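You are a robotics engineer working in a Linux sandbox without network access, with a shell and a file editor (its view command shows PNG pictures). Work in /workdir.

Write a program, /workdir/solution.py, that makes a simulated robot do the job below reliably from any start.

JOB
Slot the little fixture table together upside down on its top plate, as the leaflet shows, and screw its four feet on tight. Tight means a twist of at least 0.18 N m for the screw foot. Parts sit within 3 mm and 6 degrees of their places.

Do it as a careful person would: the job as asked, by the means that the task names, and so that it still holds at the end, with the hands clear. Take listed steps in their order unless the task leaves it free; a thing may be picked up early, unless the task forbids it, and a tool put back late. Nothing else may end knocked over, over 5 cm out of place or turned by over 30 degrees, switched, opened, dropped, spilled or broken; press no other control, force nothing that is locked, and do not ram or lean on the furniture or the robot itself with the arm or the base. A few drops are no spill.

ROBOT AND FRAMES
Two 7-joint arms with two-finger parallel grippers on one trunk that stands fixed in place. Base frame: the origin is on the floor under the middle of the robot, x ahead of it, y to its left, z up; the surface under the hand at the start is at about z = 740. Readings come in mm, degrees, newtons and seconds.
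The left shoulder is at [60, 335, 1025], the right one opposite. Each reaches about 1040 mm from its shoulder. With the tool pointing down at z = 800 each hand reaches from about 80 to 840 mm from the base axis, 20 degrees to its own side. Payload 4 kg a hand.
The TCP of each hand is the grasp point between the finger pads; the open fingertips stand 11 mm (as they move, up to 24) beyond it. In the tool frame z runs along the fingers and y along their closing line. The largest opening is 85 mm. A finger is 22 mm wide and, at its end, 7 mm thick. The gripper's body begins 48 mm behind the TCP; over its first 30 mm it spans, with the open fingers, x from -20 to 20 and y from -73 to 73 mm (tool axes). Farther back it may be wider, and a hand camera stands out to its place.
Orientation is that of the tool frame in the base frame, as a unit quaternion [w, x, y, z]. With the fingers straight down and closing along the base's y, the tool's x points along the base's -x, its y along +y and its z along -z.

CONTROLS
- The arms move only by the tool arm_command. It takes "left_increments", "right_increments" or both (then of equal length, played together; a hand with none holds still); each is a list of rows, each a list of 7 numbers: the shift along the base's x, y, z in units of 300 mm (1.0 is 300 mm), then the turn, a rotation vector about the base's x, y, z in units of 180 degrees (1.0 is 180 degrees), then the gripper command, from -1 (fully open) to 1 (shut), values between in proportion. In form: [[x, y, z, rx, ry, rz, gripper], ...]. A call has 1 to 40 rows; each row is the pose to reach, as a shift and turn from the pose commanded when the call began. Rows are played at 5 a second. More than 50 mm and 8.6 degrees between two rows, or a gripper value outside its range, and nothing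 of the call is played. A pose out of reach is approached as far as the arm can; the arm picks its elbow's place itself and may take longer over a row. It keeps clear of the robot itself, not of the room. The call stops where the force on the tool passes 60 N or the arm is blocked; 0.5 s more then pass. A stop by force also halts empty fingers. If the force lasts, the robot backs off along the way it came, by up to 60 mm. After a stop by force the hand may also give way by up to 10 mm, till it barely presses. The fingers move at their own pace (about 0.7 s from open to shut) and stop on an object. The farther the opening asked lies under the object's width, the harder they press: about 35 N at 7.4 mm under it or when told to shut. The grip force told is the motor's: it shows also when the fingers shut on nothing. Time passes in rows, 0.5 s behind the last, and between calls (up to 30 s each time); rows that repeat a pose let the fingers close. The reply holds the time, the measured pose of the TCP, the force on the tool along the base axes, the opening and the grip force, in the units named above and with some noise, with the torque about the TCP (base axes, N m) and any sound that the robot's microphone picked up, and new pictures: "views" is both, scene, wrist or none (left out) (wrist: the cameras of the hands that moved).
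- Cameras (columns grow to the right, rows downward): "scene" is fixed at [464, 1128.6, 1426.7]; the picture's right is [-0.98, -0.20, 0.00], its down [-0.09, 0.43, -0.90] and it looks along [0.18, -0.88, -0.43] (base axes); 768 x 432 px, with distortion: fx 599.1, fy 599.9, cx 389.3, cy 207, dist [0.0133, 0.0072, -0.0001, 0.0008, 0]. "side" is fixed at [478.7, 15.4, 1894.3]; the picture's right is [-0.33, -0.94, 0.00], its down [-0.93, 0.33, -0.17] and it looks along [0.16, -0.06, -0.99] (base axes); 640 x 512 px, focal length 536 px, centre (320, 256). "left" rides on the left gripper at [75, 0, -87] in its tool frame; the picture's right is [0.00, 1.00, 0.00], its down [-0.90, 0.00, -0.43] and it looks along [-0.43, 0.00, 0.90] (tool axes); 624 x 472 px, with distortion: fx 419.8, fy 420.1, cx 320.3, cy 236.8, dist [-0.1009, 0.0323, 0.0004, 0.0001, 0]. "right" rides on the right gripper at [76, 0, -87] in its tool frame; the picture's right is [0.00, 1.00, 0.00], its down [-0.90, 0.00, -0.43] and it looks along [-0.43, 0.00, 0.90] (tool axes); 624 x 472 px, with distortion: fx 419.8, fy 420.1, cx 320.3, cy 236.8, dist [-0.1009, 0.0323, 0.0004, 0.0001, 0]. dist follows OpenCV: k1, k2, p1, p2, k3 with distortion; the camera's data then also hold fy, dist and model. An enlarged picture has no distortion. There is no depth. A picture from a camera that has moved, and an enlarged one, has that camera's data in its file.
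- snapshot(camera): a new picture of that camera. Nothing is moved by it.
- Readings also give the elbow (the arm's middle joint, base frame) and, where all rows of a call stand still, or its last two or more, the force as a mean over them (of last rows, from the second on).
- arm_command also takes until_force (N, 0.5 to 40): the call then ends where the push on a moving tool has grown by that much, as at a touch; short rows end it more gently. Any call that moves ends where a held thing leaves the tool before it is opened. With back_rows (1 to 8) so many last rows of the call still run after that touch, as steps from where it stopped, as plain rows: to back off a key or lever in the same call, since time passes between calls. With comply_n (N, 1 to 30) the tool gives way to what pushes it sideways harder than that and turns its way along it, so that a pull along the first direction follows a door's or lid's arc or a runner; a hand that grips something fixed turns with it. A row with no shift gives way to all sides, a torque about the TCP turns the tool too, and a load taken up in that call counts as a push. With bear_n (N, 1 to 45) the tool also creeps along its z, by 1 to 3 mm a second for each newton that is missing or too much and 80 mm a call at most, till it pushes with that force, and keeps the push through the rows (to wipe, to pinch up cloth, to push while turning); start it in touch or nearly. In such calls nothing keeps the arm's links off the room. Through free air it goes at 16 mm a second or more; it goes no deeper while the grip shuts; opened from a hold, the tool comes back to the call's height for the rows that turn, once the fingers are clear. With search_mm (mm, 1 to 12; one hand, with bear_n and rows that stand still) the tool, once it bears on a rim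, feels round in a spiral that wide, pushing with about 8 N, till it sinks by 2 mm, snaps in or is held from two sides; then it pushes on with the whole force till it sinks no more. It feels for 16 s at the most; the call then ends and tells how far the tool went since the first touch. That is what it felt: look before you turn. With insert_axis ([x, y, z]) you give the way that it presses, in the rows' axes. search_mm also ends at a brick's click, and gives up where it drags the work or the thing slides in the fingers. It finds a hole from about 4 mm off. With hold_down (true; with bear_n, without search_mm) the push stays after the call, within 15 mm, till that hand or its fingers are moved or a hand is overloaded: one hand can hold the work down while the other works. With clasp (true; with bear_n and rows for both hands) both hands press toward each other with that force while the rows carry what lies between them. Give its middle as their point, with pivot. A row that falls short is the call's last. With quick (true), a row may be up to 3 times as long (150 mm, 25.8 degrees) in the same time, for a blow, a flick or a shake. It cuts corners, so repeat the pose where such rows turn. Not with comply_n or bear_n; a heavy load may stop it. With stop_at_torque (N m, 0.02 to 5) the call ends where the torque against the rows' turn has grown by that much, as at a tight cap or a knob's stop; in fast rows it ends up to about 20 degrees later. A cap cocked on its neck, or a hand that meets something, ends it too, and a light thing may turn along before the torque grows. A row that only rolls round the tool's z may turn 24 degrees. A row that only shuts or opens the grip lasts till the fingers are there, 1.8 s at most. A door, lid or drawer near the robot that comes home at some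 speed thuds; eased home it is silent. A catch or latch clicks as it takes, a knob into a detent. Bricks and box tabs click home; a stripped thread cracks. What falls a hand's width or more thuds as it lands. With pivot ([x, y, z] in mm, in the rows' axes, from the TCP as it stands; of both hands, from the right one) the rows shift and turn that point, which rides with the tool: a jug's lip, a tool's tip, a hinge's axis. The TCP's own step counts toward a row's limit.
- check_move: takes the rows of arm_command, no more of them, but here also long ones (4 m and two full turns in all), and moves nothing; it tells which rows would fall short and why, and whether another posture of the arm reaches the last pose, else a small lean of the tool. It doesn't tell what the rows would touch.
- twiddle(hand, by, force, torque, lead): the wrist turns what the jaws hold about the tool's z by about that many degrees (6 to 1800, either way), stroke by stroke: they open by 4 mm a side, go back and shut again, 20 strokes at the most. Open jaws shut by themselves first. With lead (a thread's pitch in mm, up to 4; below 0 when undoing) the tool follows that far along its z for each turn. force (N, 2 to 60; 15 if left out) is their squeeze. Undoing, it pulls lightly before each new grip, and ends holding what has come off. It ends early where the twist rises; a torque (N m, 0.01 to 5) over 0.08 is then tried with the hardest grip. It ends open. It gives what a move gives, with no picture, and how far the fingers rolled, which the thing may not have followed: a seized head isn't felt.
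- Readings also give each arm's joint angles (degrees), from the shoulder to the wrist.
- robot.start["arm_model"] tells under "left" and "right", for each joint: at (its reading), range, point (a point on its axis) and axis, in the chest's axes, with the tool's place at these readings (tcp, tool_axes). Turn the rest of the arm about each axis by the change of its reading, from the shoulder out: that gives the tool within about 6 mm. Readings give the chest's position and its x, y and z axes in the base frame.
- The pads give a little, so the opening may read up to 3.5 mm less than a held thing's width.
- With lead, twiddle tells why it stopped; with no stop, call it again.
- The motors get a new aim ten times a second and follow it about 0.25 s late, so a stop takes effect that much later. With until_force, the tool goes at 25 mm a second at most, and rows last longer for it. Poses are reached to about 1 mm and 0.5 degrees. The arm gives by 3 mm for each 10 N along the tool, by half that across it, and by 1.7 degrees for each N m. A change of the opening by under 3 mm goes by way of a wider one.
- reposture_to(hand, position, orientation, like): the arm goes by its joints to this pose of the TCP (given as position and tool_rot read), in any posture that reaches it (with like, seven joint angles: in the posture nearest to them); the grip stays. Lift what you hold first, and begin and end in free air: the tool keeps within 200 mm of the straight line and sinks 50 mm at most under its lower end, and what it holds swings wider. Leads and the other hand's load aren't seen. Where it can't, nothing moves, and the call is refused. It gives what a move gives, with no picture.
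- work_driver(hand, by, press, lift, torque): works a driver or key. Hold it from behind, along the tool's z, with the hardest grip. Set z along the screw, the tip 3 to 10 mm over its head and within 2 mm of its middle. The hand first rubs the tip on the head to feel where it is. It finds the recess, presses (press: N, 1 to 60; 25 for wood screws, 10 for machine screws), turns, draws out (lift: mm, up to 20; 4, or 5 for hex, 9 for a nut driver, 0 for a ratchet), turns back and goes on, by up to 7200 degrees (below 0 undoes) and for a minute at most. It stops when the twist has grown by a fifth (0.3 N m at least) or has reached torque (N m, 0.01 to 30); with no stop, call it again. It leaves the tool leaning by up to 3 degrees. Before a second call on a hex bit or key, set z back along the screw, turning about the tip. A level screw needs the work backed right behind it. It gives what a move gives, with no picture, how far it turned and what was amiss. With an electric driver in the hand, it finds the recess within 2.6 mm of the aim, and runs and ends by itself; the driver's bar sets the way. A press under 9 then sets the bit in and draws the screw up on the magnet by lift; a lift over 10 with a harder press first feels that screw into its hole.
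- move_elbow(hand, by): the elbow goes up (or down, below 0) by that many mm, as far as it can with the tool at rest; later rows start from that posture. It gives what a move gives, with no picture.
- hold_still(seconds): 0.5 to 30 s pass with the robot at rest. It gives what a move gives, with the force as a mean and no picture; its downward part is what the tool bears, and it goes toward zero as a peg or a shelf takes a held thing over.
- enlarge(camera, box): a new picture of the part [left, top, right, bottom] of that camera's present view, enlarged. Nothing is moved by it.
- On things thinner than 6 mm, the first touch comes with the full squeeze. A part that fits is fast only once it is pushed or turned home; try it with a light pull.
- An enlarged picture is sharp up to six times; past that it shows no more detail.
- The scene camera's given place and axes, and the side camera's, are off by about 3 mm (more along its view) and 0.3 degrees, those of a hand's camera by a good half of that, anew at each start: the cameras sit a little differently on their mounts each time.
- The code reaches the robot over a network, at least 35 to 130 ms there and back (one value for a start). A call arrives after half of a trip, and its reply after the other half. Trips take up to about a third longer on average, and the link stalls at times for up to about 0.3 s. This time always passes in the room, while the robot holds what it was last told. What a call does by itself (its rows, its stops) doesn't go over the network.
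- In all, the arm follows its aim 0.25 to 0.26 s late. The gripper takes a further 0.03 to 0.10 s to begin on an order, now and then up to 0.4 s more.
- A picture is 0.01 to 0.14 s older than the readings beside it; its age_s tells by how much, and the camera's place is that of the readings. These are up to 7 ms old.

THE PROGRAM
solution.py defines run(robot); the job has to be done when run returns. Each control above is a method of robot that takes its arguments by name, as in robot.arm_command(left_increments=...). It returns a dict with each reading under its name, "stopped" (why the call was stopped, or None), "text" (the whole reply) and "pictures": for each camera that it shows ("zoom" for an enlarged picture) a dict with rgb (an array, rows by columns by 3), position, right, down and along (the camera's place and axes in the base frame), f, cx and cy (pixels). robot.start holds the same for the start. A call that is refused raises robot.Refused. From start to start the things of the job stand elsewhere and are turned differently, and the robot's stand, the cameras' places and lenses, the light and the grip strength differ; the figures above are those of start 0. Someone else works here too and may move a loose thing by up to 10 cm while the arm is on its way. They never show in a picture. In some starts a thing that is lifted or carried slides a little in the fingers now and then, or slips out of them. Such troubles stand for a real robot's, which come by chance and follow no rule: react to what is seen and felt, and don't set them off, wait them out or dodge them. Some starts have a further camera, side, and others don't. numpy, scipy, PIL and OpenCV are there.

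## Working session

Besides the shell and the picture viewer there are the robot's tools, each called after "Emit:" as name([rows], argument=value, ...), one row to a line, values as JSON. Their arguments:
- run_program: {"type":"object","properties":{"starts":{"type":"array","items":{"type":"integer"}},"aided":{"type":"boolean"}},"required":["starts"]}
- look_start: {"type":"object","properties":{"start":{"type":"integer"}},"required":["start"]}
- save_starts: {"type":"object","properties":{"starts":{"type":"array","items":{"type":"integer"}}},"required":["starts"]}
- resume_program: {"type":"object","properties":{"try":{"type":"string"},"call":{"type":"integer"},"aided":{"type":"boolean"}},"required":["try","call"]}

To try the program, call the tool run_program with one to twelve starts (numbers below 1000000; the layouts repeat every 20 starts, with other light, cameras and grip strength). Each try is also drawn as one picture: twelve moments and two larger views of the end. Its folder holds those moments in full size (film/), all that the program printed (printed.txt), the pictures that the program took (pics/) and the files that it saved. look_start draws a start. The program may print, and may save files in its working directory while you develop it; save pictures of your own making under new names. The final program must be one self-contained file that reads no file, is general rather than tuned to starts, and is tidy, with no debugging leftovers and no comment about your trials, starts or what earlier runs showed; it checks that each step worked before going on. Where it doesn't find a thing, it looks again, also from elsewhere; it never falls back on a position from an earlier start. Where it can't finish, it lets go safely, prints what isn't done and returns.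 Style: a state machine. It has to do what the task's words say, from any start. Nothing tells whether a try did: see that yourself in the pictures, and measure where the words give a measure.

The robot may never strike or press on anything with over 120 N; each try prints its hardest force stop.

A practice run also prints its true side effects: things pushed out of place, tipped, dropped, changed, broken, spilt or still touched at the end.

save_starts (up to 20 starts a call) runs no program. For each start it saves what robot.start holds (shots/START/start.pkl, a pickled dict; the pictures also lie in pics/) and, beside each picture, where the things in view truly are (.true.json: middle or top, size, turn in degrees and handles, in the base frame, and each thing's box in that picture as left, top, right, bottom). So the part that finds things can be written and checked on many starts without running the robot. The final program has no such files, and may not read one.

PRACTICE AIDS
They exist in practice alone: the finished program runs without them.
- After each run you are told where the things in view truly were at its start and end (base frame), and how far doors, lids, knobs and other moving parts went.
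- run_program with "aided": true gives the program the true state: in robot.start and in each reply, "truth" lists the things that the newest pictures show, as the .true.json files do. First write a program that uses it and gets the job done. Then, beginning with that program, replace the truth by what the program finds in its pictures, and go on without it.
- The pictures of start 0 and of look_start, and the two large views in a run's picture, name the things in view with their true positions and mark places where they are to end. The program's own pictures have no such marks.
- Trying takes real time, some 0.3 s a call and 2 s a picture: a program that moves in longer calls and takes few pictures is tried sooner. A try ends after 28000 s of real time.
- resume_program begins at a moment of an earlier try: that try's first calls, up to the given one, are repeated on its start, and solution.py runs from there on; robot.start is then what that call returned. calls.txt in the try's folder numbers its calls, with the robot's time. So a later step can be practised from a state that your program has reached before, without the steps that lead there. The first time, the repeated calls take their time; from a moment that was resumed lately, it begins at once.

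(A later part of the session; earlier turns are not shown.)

```bash
cd /workdir && wc -l src/*.py exp/*.py && ls tools runs 2>/dev/null; ls
```

```text
    86 src/00_head.py
   263 src/10_shapes.py
   113 src/15_hand.py
   237 src/20_vision.py
   262 src/30_arm.py
   326 src/40_bench.py
   170 src/50_plan.py
   141 src/55_moves.py
   527 src/60_job.py
    47 exp/arm0.py
    52 exp/ba.py
    22 exp/ba2.py
   125 exp/common.py
   117 exp/dbg.py
    18 exp/e1.py
    23 exp/e2.py
    18 exp/e3.py
    24 exp/e4.py
    31 exp/e5.py
    12 exp/e6.py
    52 exp/e7.py
    28 exp/e8.py
     9 exp/e9.py
    21 exp/elb.py
    91 exp/mock.py
    17 exp/pnp.py
    21 exp/t1.py
  2853 total
runs:
002_start0
003_start0
004_start19
005_start19
006_start19
007_start19
008_start9
009_start1
010_start9
011_start9
012_start9
013_start9
014_start9
015_start9
016_start9
017_start5
018_start5
019_start20
019_start21
019_start26
019_start31
020_start1
020_start13
020_start19
020_start6
021_start0
021_start10
021_start11
021_start12
021_start17
021_start3
021_start7
021_start9
022_start14
022_start15
022_start16
022_start18
022_start2
022_start25
022_start4
022_start51
022_start8
023_start2

tools:
at
b.sh
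cam.py
col
e.py
h0.py
last
lib.py
mocks
mont.py
see
stock
sum
exp
pics
runs
shots
solution.py
src
start0
tools
v
```

```bash
cd /workdir && cat src/00_head.py src/10_shapes.py src/15_hand.py
```

```text
"""Slot the fixture table together on its top plate and screw its four feet on.

Units are mm, degrees and newtons.  A pose is a 4 x 4 matrix in the robot's base frame.
"""
import itertools
from collections import namedtuple
from functools import cached_property, lru_cache

import cv2
import numpy as np
from scipy import ndimage
from scipy.spatial.transform import Rotation

X, Y, Z = np.eye(3)
BENCH_HEIGHT = 740.0


# ---------------------------------------------------------------- poses

def shift(x=0.0, y=0.0, z=0.0):
    pose = np.eye(4)
    pose[:3, 3] = x, y, z
    return pose


def turn(axis, degrees=1.0):
    pose = np.eye(4)
    pose[:3, :3] = cv2.Rodrigues(np.radians(degrees) * np.asarray(axis, float))[0]
    return pose


def inverse(pose):
    return np.linalg.inv(pose)


def carry(pose, points):
    """Points of a pose's own frame in the frame outside; a stack of poses gives a stack."""
    points = np.asarray(points, float)
    origin = pose[..., :3, 3] if points.ndim == 1 else pose[..., None, :3, 3]
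    return points @ np.swapaxes(pose[..., :3, :3], -1, -2) + origin


def nudged(pose, step):
    """The pose shifted by step[:3] and turned about its origin by the vector step[3:]."""
    moved = turn(step[3:6]) @ pose
    moved[:3, 3] = pose[:3, 3] + step[:3]
    return moved


def raised(pose, height):
    return shift(z=height) @ pose


def step_between(start, end):
    rotation = Rotation.from_matrix(end[:3, :3] @ start[:3, :3].T)
    return np.r_[end[:3, 3] - start[:3, 3], rotation.as_rotvec(degrees=True)]


def heading(pose):
    return np.degrees(np.arctan2(pose[1, 0], pose[0, 0]))


def unit(vector):
    return vector / np.maximum(np.linalg.norm(vector, axis=-1, keepdims=True), 1e-12)


def length(vector):
    return np.linalg.norm(vector, axis=-1)


def angle_between(a, b):
    return np.degrees(np.arccos(np.clip(np.sum(unit(a) * unit(b), axis=-1), -1, 1)))


def swing_between(start, end):
    """The rotation vector of the least turn from one direction to another."""
    return unit(np.cross(start, end)) * angle_between(start, end)


def wrapped(degrees, period=360.0):
    return (degrees + period / 2) % period - period / 2


def in_batches(function, poses, size=4000):
    return np.concatenate([function(poses[first:first + size]) for first in range(0, len(poses), size)] or [[]])

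# ---------------------------------------------------------------- shapes

def rectangle(half_x, half_y, x=0.0, y=0.0):
    return np.array([[-1, -1], [1, -1], [1, 1], [-1, 1]]) * [half_x, half_y] + [x, y]


def circle(radius, x=0.0, y=0.0, sides=24):
    angles = np.arange(sides) * 2 * np.pi / sides
    return np.c_[np.cos(angles), np.sin(angles)] * radius / np.cos(np.pi / sides) + [x, y]


def rounded(half_x, half_y, radius):
    angles = np.radians(np.add.outer((180, 270, 0, 90), (0, 30, 60, 90)))
    middles = rectangle(half_x - radius, half_y - radius)[:, None]
    return (middles + radius * np.stack([np.cos(angles), np.sin(angles)], axis=-1)).reshape(-1, 2)


def rim(outline, z, facing=1, spacing=5.0):
    """Edge samples round a level face, which lies to the left of its outline.

    A sample is a point, the edge's direction and the normals of the two faces that meet there.
    """
    samples = []
    corners = np.c_[outline, np.full(len(outline), z)]
    for start, end in zip(corners, np.roll(corners, -1, axis=0)):
        count = max(1, round(length(end - start) / spacing))
        along = unit(end - start)
        for share in (np.arange(count) + 0.5) / count:
            samples.append([start + share * (end - start), along, np.cross(along, Z), facing * Z])
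    return np.array(samples)


def uprights(outline, low, high, spacing=5.0):
    """Edge samples along z through the corners of an outline."""
    walls = unit(np.cross(np.c_[np.roll(outline, -1, axis=0) - outline, np.zeros(len(outline))], Z))
    count = max(1, round((high - low) / spacing))
    return np.array([[[*corner, low + (high - low) * (k + 0.5) / count], Z, before, after]
                     for corner, before, after in zip(outline, np.roll(walls, 1, axis=0), walls)
                     for k in range(count)])


def prism(outline, low, high, spacing=5.0):
    """Edge samples of an outline drawn out along z."""
    return np.concatenate([rim(outline, high, 1, spacing), rim(outline, low, -1, spacing),
                           uprights(outline, low, high, spacing)])


def rib_edges(outline, holes):
    """Edge samples of a rib that stands on its edge, from its outline in x and z."""
    edges = [prism(np.array(outline, float), -2, 2, 4.0)]
    edges += [rim(circle(8, x, sides=16)[::-1], 2 * side, side)[:, [0, 1, 3, 3]]
              for x in holes for side in (1, -1)]
    return [np.concatenate(edges) @ turn(X, 90)[:3, :3].T]


def notched_side(half_length, notches):
    """A rib's notched side, as its lower side from left to right."""
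    notch = np.array([[-4.8, -18], [-2.3, -14], [-2.3, 0.3], [2.3, 0.3], [2.3, -14], [4.8, -18]])
    return np.vstack([[-half_length, -14], [2.5 - half_length, -18],
                      *[notch + [x, 0] for x in notches],
                      [half_length - 2.5, -18], [half_length, -14]])


def block(half_x, half_y, low, high, x=0.0, y=0.0, rounding=0.0):
    """A box, as its middle, its half sizes and the radius of its upright edges."""
    return [x, y, (low + high) / 2, half_x, half_y, (high - low) / 2, rounding]


def peg(radius, low, high, x=0.0, y=0.0):
    return block(radius, radius, low, high, x, y, radius)


def skin_of(blocks, spacing):
    """Points that cover the surface of the blocks."""
    skin = []
    for box in np.asarray(blocks, float):
        half, rounding = box[3:6], box[6]
        ticks = [np.linspace(-h, h, int(np.ceil(2 * h / spacing)) + 1) for h in half]
        points = np.stack(np.meshgrid(*ticks), axis=-1).reshape(-1, 3)
        points = points[np.any(np.abs(points) > half - 1e-6, axis=1)]
        core = np.clip(points[:, :2], rounding - half[:2], half[:2] - rounding)
        out = points[:, :2] - core
        points[:, :2] = core + unit(out) * np.minimum(length(out), rounding)[:, None]
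        skin.append(points + box[:3])
    return np.concatenate(skin)


def rests(base, period, step, tilts=()):
    """One way of lying: for each heading, the turns of the tilts that it may take on uneven ground."""
    return [np.array([turn(Z, yaw) @ turn(Y, tilt) @ base for tilt in (0, *tilts, *np.negative(tilts))])
            for yaw in np.arange(0, period, step)]


class Shape:
    """A kind of rigid thing.

    Edge samples are for the cameras and blocks for keeping clear of it.  The points of its spine
    show one of its colours from all sides.
    """

    def __init__(self, name, edges, blocks, colours=(), spine=((0, 0, 0),), ways_to_lie=()):
        self.name = name
        self.edges = np.concatenate(edges) if edges else np.zeros((0, 4, 3))
        bend = angle_between(self.edges[:, 2], self.edges[:, 3])
        self.smooth = (bend > 1) & (bend < 35)
        self.blocks = np.array(blocks, float)
        self.low = (self.blocks[:, :3] - self.blocks[:, 3:6]).min(axis=0)
        self.high = (self.blocks[:, :3] + self.blocks[:, 3:6]).max(axis=0)
        self.colours = colours
        self.spine = np.array(spine, float)
        self.ways_to_lie = ways_to_lie

    @lru_cache(maxsize=32)
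    def skin(self, spacing=8.0):
        return skin_of(self.blocks, spacing)

    def corners(self, margin=0.0):
        return np.array(list(itertools.product(*zip(self.low - margin, self.high + margin))))

    def facing(self, eyes, chosen=slice(None)):
        """Which edge samples show from these places, given in the shape's own frame."""
        edges = self.edges[chosen]
        first, second = (eyes @ edges[:, k].T > np.sum(edges[:, 0] * edges[:, k], axis=1)
                         for k in (2, 3))
        return np.where(self.smooth[chosen], first ^ second, first | second)


class Thing:
    """A shape at a pose; a doubtful one wants a closer look."""

    def __init__(self, shape, pose, doubtful=False):
        self.shape = shape
        self.pose = pose
        self.doubtful = doubtful

    @property
    def middle(self):
        return self.pose[:3, 3]

    def distance(self, points, limit=30.0):
        """How far the points lie from the thing (below 0 inside it), up to the limit."""
        local = carry(inverse(self.pose), points)
        result = np.full(local.shape[:-1], float(limit))
        near = np.all((local > self.shape.low - limit) & (local < self.shape.high + limit), axis=-1)
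        if near.any():
            boxes = self.shape.blocks
            out = np.abs(local[near][:, None] - boxes[:, :3]) - boxes[:, 3:6]
            flat = out[..., :2] + boxes[:, 6:]
            side = length(np.maximum(flat, 0)) + np.minimum(flat.max(axis=-1), 0) - boxes[:, 6]
            gaps = (np.hypot(np.maximum(side, 0), np.maximum(out[..., 2], 0))
                    + np.minimum(np.maximum(side, out[..., 2]), 0))
            result[near] = np.minimum(gaps.min(axis=1), limit)
        return result

    def hides(self, eye, points):
        """Whether the thing stands between the eye and each point."""
        back = inverse(self.pose)
        eye = carry(back, eye)
        rays = carry(back, points) - eye
        rays[np.abs(rays) < 1e-9] = 1e-9
        boxes = self.shape.blocks
        half = boxes[:, 3:6] - 0.1 - boxes[:, 6:] * [0.3, 0.3, 0]
        first = (boxes[:, :3] - half - eye) / rays[:, None]
        second = (boxes[:, :3] + half - eye) / rays[:, None]
        enter = np.minimum(first, second).max(axis=-1)
        leave = np.maximum(first, second).min(axis=-1)
        return np.any((enter < leave) & (leave > 0) & (enter < 1 - 0.5 / length(rays)[:, None]), axis=1)


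HIDDEN, WOOD, GREEN, RED, BLACK, GREY, WHITE, CREAM = range(8)
STEEL = (BLACK, GREY, WHITE)
UPRIGHT = np.eye(4)
SLIGHT_TILTS = (2, 4, 7, 10, 14, 19)
STEEP_TILTS = (5, 10, 17, 25, 34, 44)
LONG_RIB_X = (82.5, 47.5, -47.5, -82.5)
CROSS_RIB_Y = (-132.5, -97.5, 0.0, 97.5, 132.5)
CORNERS = ((65, -115), (65, 115), (-65, -115), (-65, 115))
SLOTS = list(itertools.product(LONG_RIB_X, (-65.4, 65.4)))
HOLES = list(itertools.product((-64.5, -21.5, 21.5, 64.5), (-115, -69, -23, 23, 69, 115)))
TAB = np.array([[-12, -18], [-12, -21.7], [-10.2, -23.5], [10.2, -23.5], [12, -21.7], [12, -18]])
RIB_RESTS = [way for roll in (0, 50, -50, 90, -90) for way in rests(turn(X, roll), 180, 2, SLIGHT_TILTS)]

PLATE = Shape(
    "top plate",
    [rim(rectangle(100, 150), 0, spacing=12)[:, [0, 1, 3, 3]]]
    + [rim(rectangle(4.3, 15.6, *at), 0, spacing=3) for at in SLOTS]
    + [rim(rectangle(2.2, 12.5, *at)[::-1], 0, spacing=4) for at in SLOTS]
    + [rim(circle(8, *at, sides=12)[::-1], 0) for at in HOLES],
    [block(100, 150, -6, 0)], (BLACK, GREY))
LONG_RIB = Shape(
    "long rib",
    rib_edges([[-144, -18], *TAB - [65, 0], *TAB + [65, 0], [144, -18],
               *-notched_side(144, CROSS_RIB_Y)], (-69, -23, 23, 69)),
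    [block(144, 2, -18, -0.3), block(12, 2, -23.5, -18, -65), block(12, 2, -23.5, -18, 65)]
    + [block(half, 2, -0.3, 18, side * x) for side in (-1, 1)
       for x, half in ((48.75, 46.45), (115, 15.2), (139.4, 4.6))],
    STEEL, [(x, 0, z) for x in (-120, -85, -46, 46, 85, 120) for z in (-10, 10)], RIB_RESTS)
CROSS_RIB = Shape(
    "cross rib",
    rib_edges([*notched_side(94, LONG_RIB_X[::-1]), [94, 18], [-94, 18]], (-21.5, 21.5)),
    [block(94, 2, 0.3, 18), block(45.2, 2, -18, 0.3)]
    + [block(half, 2, -18, 0.3, side * x) for side in (-1, 1) for x, half in ((65, 15.2), (89.4, 4.6))],
    STEEL, [(x, 0, z) for x in (-70, -38, 0, 38, 70) for z in (-10, 10)], RIB_RESTS)
LEG = Shape(
    "stub leg",
    [uprights(rounded(14.7, 14.7, 2), -39, 39), prism(circle(3.5, sides=12), 40, 58, 3.0)]
    + [rim(rectangle(14.2, 14.2), 40 * side, side) for side in (1, -1)],
    [block(14.8, 14.8, -40, 40, rounding=2.5), peg(4, 40, 58)],
    STEEL, [(side, side, z) for side in (-7, 7) for z in (-30, 0, 30)],
    rests(UPRIGHT, 90, 11.25) + rests(turn(Y, 90), 360, 7.5, STEEP_TILTS)
    + [way for lean in (15, 30, 45, 60) for way in rests(turn(Y, lean), 360, 15)])
BAR = Shape(
    "tie bar",
    [prism(rounded(78, 12, 5), -3, 3)]
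    + [rim(circle(4.5, x, sides=16)[::-1], 3 * side, side)[:, [0, 1, 3, 3]]
       for x in (-65, 65) for side in (1, -1)],
    [block(78, 12, -3, 3, rounding=5)],
    (RED,), [(x, 0, 0) for x in (-54, -27, 0, 27, 54)],
    rests(UPRIGHT, 180, 3, SLIGHT_TILTS + (26, 34)) + rests(turn(X, 90), 180, 3, SLIGHT_TILTS))
FOOT = Shape(
    "screw foot",
    [prism(circle(9, sides=12), -10, -6), prism(circle(16.2), -6, 6, 2.0), rim(circle(14.7), 9)],
    [peg(9, -10, -6), peg(17, -6, 6), peg(15, 6, 9)],
    (BLACK,), [(x, y, 0) for x, y in circle(12, sides=6)],
    [way for pitch in (0, 180, 90, -90) for way in rests(turn(Y, pitch), 180, 30, (12, 26, 42))])
LONG_RACK = Shape(
    "long rib rack",
    [rim(rectangle(150, 115), 0, spacing=10)[:, [0, 1, 3, 3]]],
    [block(150, 115, -12, 0)] + [block(5, 64, 0, 20, x, -42.5) for x in (-117, 117)], (GREEN,))
CROSS_RACK = Shape(
    "cross rib rack",
    [rim(rectangle(160, 128), 0, spacing=10)[:, [0, 1, 3, 3]]],
    [block(160, 128, -12, 0)] + [block(5, 82, 0, 18, x, 36) for x in (-120, 10)]
    + [peg(3, 0, 13, x, -100) for x in (-100, -30, 40, 110)]
    + [block(17, 4, 0, 7, x, y) for x in (83, 137) for y in (-9, 81)], (GREEN,))
LEAFLET = Shape(
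    "leaflet",
    [rim(rectangle(148.5, 210, 148.5), 0, spacing=8)],
    [block(148.5, 210, -40, 0, 148.5)], (WHITE, CREAM),
    [(x, y, 0) for x in (7, 40) for y in (-203, -110, 110, 203)])
BENCH_TOP = Thing(Shape("bench", [], [block(450, 800, -60, 0, 800)]), shift(z=BENCH_HEIGHT))
LEAFLET_LEAN = shift(z=4) @ turn(Y, -60)
RACKED = {LONG_RACK: [(LONG_RIB, shift(0, y, 26)) for y in (-95, -60, -25, 10)],
          CROSS_RACK: [(CROSS_RIB, shift(-55, y, 22)) for y in (106, 71, 36, 1, -34)]
          + [(BAR, shift(x, 36, 10) @ turn(Z, 90)) for x in (83, 137)]}

Seat = namedtuple("Seat", "shape pose")
SEATS = ([Seat(LONG_RIB, shift(x, 0, 18) @ turn(Z, 90)) for x in LONG_RIB_X]
         + [Seat(CROSS_RIB, shift(0, y, 18)) for y in CROSS_RIB_Y]
         + [Seat(LEG, shift(x, y, 40)) for x, y in CORNERS]
         + [Seat(BAR, shift(0, y, 83)) for y in (-115, 115)]
         + [Seat(FOOT, shift(x, y, 96)) for x, y in CORNERS])


@lru_cache(maxsize=4)
def table_shape(filled):
    """The plate together with the parts in these seats."""
    edges, blocks = [PLATE.edges], [PLATE.blocks]
    for shape, pose in (SEATS[number] for number in filled):
        edges.append(shape.edges @ pose[:3, :3].T + np.outer([1, 0, 0, 0], pose[:3, 3]))
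        boxes = shape.blocks
        blocks.append(np.c_[carry(pose, boxes[:, :3]), boxes[:, 3:6] @ np.abs(pose[:3, :3].T), boxes[:, 6]])
    return Shape("table", edges, np.concatenate(blocks), STEEL)


# ---------------------------------------------------------------- the hand and its grasps

DOWN = turn(Y, 180)
BACKED_OFF = shift(z=-58)
HOVER = 20.0
WIDEST = 85.0
HALF_PAD = 11.0
HAND_BODY = [block(20, 70, -92, -48), peg(44, -340, -92), block(22, 20, -125, -78, 80),
             block(22, 46, -175, -122, 60), block(12, 20, -125, -78, -44)]

Grasp = namedtuple("Grasp", "pose width opening cost square thin")
Handling = namedtuple("Handling", "grasps period entry lean rests")


def finger_reach(opening):
    """How far the fingertips stand beyond the TCP at this opening."""
    return np.sqrt(57.15 ** 2 - (opening / 2 - 5) ** 2) - 32.8


def finger_blocks(opening):
    """Tips, fingers, knuckles and the links behind them, in pairs."""
    tip, inner = finger_reach(opening), opening / 2
    return [block(half, (outer - start) / 2, tip - high, tip - low, 0, side * (inner + (outer + start) / 2))
            for half, start, outer, low, high in ((HALF_PAD, 0, 7.5, 0, 6), (HALF_PAD, 0, 14, 6, 39),
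                                                  (18, 1, 33, 39, 62), (19, 10, max(64 - inner, 33), 56, 72))
            for side in (-1, 1)]


def hand_shape(opening):
    return Shape("hand", [], finger_blocks(opening) + HAND_BODY)


def halo(blocks, margin):
    """Points at a margin round the blocks, so close that nothing thin gets between them."""
    return skin_of(np.add(blocks, [0, 0, 0, margin, margin, margin, margin]), 2 * margin + 3)


@lru_cache(maxsize=64)
def hand_skin(*openings):
    """Points round the hand at each of these openings."""
    fingers = np.array([finger_blocks(opening) for opening in set(openings)])
    return np.concatenate([halo(fingers[:, first:last].reshape(-1, 7), margin)
                           for first, last, margin in ((0, 2, 1.2), (2, 4, 2.0), (4, 8, 5.0))]
                          + [halo(HAND_BODY, 10.0)])


def clearance(skin, poses, obstacles, limit=30.0):
    """For each of a stack of poses, the least distance between the skin and the obstacles."""
    def least(batch):
        points = carry(batch, skin)
        low, high = points.min(axis=(0, 1)) - limit, points.max(axis=(0, 1)) + limit
        gaps = np.full(len(batch), float(limit))
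        for thing, corners in zip(obstacles, bounds):
            if np.all((corners.min(axis=0) < high) & (corners.max(axis=0) > low)):
                gaps = np.minimum(gaps, thing.distance(points, limit).min(axis=-1))
        return gaps

    bounds = [carry(thing.pose, thing.shape.corners()) for thing in obstacles]
    return in_batches(least, np.reshape(poses, (-1, 4, 4)), 4)


def both_ways(angles):
    return sorted({*angles, *np.negative(angles)})


def pinches(frames, width, depth, tilts, skews=(0,), cost=0.0):
    """Grasps from above each frame that shut along its y, the pads reaching so deep under its origin.

    A tilt leans the hand about the closing line and a skew across it.  A grasp with no depth is
    for a thin thing: the fingertips feel for the ground beside it.
    """
    grasps = []
    for frame, tilt, skew, roll in itertools.product(frames, both_ways(tilts), both_ways(skews), (0, 180)):
        corner = HALF_PAD * np.sign(tilt)
        pose = (frame @ turn(X, skew) @ shift(corner * max(0, 1 - abs(tilt) / 45), 0, -depth) @ turn(Y, tilt)
                @ shift(-corner, 0, finger_reach(width)) @ DOWN @ turn(Z, roll))
        awkwardness = cost + abs(frame[0, 3]) / 10 + (tilt / 22) ** 2 + abs(skew) / 4
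        grasps.append(Grasp(pose, width, width + (18 if depth else 9), awkwardness, abs(skew) < 5, not depth))
    return grasps


def along_length(offsets, rolls):
    return [shift(x) @ turn(X, roll) for x in both_ways(offsets) for roll in rolls]


RIB_GRASPS = (pinches(along_length((0, 22), (0, 180)), 4, 4, (0, 10, 20, 30, 38))
              + pinches(along_length((0, 22), (90, -90)), 36, 0, (0, 12), (0, 8)))
BAR_GRASPS = (pinches(along_length((0, 22), (0,)), 24, 0, (0, 8, 16, 24), (0, 4, 8, 12, 16, 20))
              + pinches(along_length((22,), (90, -90)), 6, 4, (0, 15, 30)))
LEG_SIDES = [turn(Z, yaw) @ shift(z=10) @ turn(Y, 90) for yaw in range(0, 360, 90)]
LEG_GRASPS = (pinches([shift(z=20) @ turn(Z, yaw) for yaw in (0, 90)], 30, 12, (0, 10, 20, 30, 40, 50))
              + pinches(LEG_SIDES, 30, 11, (0, 20, 35, 45, 55))
              + pinches(LEG_SIDES, 30, 3, (0, 25, 45), (0, 10, 20), cost=2.0)
              + pinches([shift(z=z) @ side for z in (20, -20, -38) for side in LEG_SIDES], 30, 6,
                        (0, 30, 45), (0, 12), cost=4.0))
FOOT_FACES = [turn(Z, yaw) @ turn(Y, pitch) for yaw in range(0, 180, 15) for pitch in (0, 180)]
FOOT_RIMS = [turn(Z, yaw) @ turn(X, 90) for yaw in range(0, 360, 15)]
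FOOT_GRASPS = (pinches(FOOT_FACES, 34, 6.5, (0, 12, 24, 36, 48, 58))
               + pinches(FOOT_FACES, 34, 1.5, (0, 24), cost=2.0)
               + pinches([frame @ turn(Z, 90) for frame in FOOT_RIMS[::2]], 34, 8, (0,), cost=2.0)
               + pinches(FOOT_RIMS, 19, 6, (0,), cost=3.0) + pinches(FOOT_RIMS, 19, -2, (0,), cost=5.0))

# For each part: its grasps, the turn after which it looks the same, how deep it goes into its
# seat, how far the hand may lean there, and the ways in which it may be set down on the bench.
HANDLING = {
    LONG_RIB: Handling(RIB_GRASPS, 180, 5.5, 40, along_length((0,), (90, -90))),
    CROSS_RIB: Handling(RIB_GRASPS, 180, 36.0, 40, along_length((0,), (90, -90))),
    LEG: Handling(LEG_GRASPS, 90, 36.0, 32, [UPRIGHT] + [turn(Y, 90) @ turn(Z, yaw) for yaw in range(0, 360, 90)]),
    BAR: Handling(BAR_GRASPS, 180, 18.0, 26, [UPRIGHT]),
    FOOT: Handling(FOOT_GRASPS, 90, 12.0, 2, [UPRIGHT, turn(Y, 180)]),
}
```

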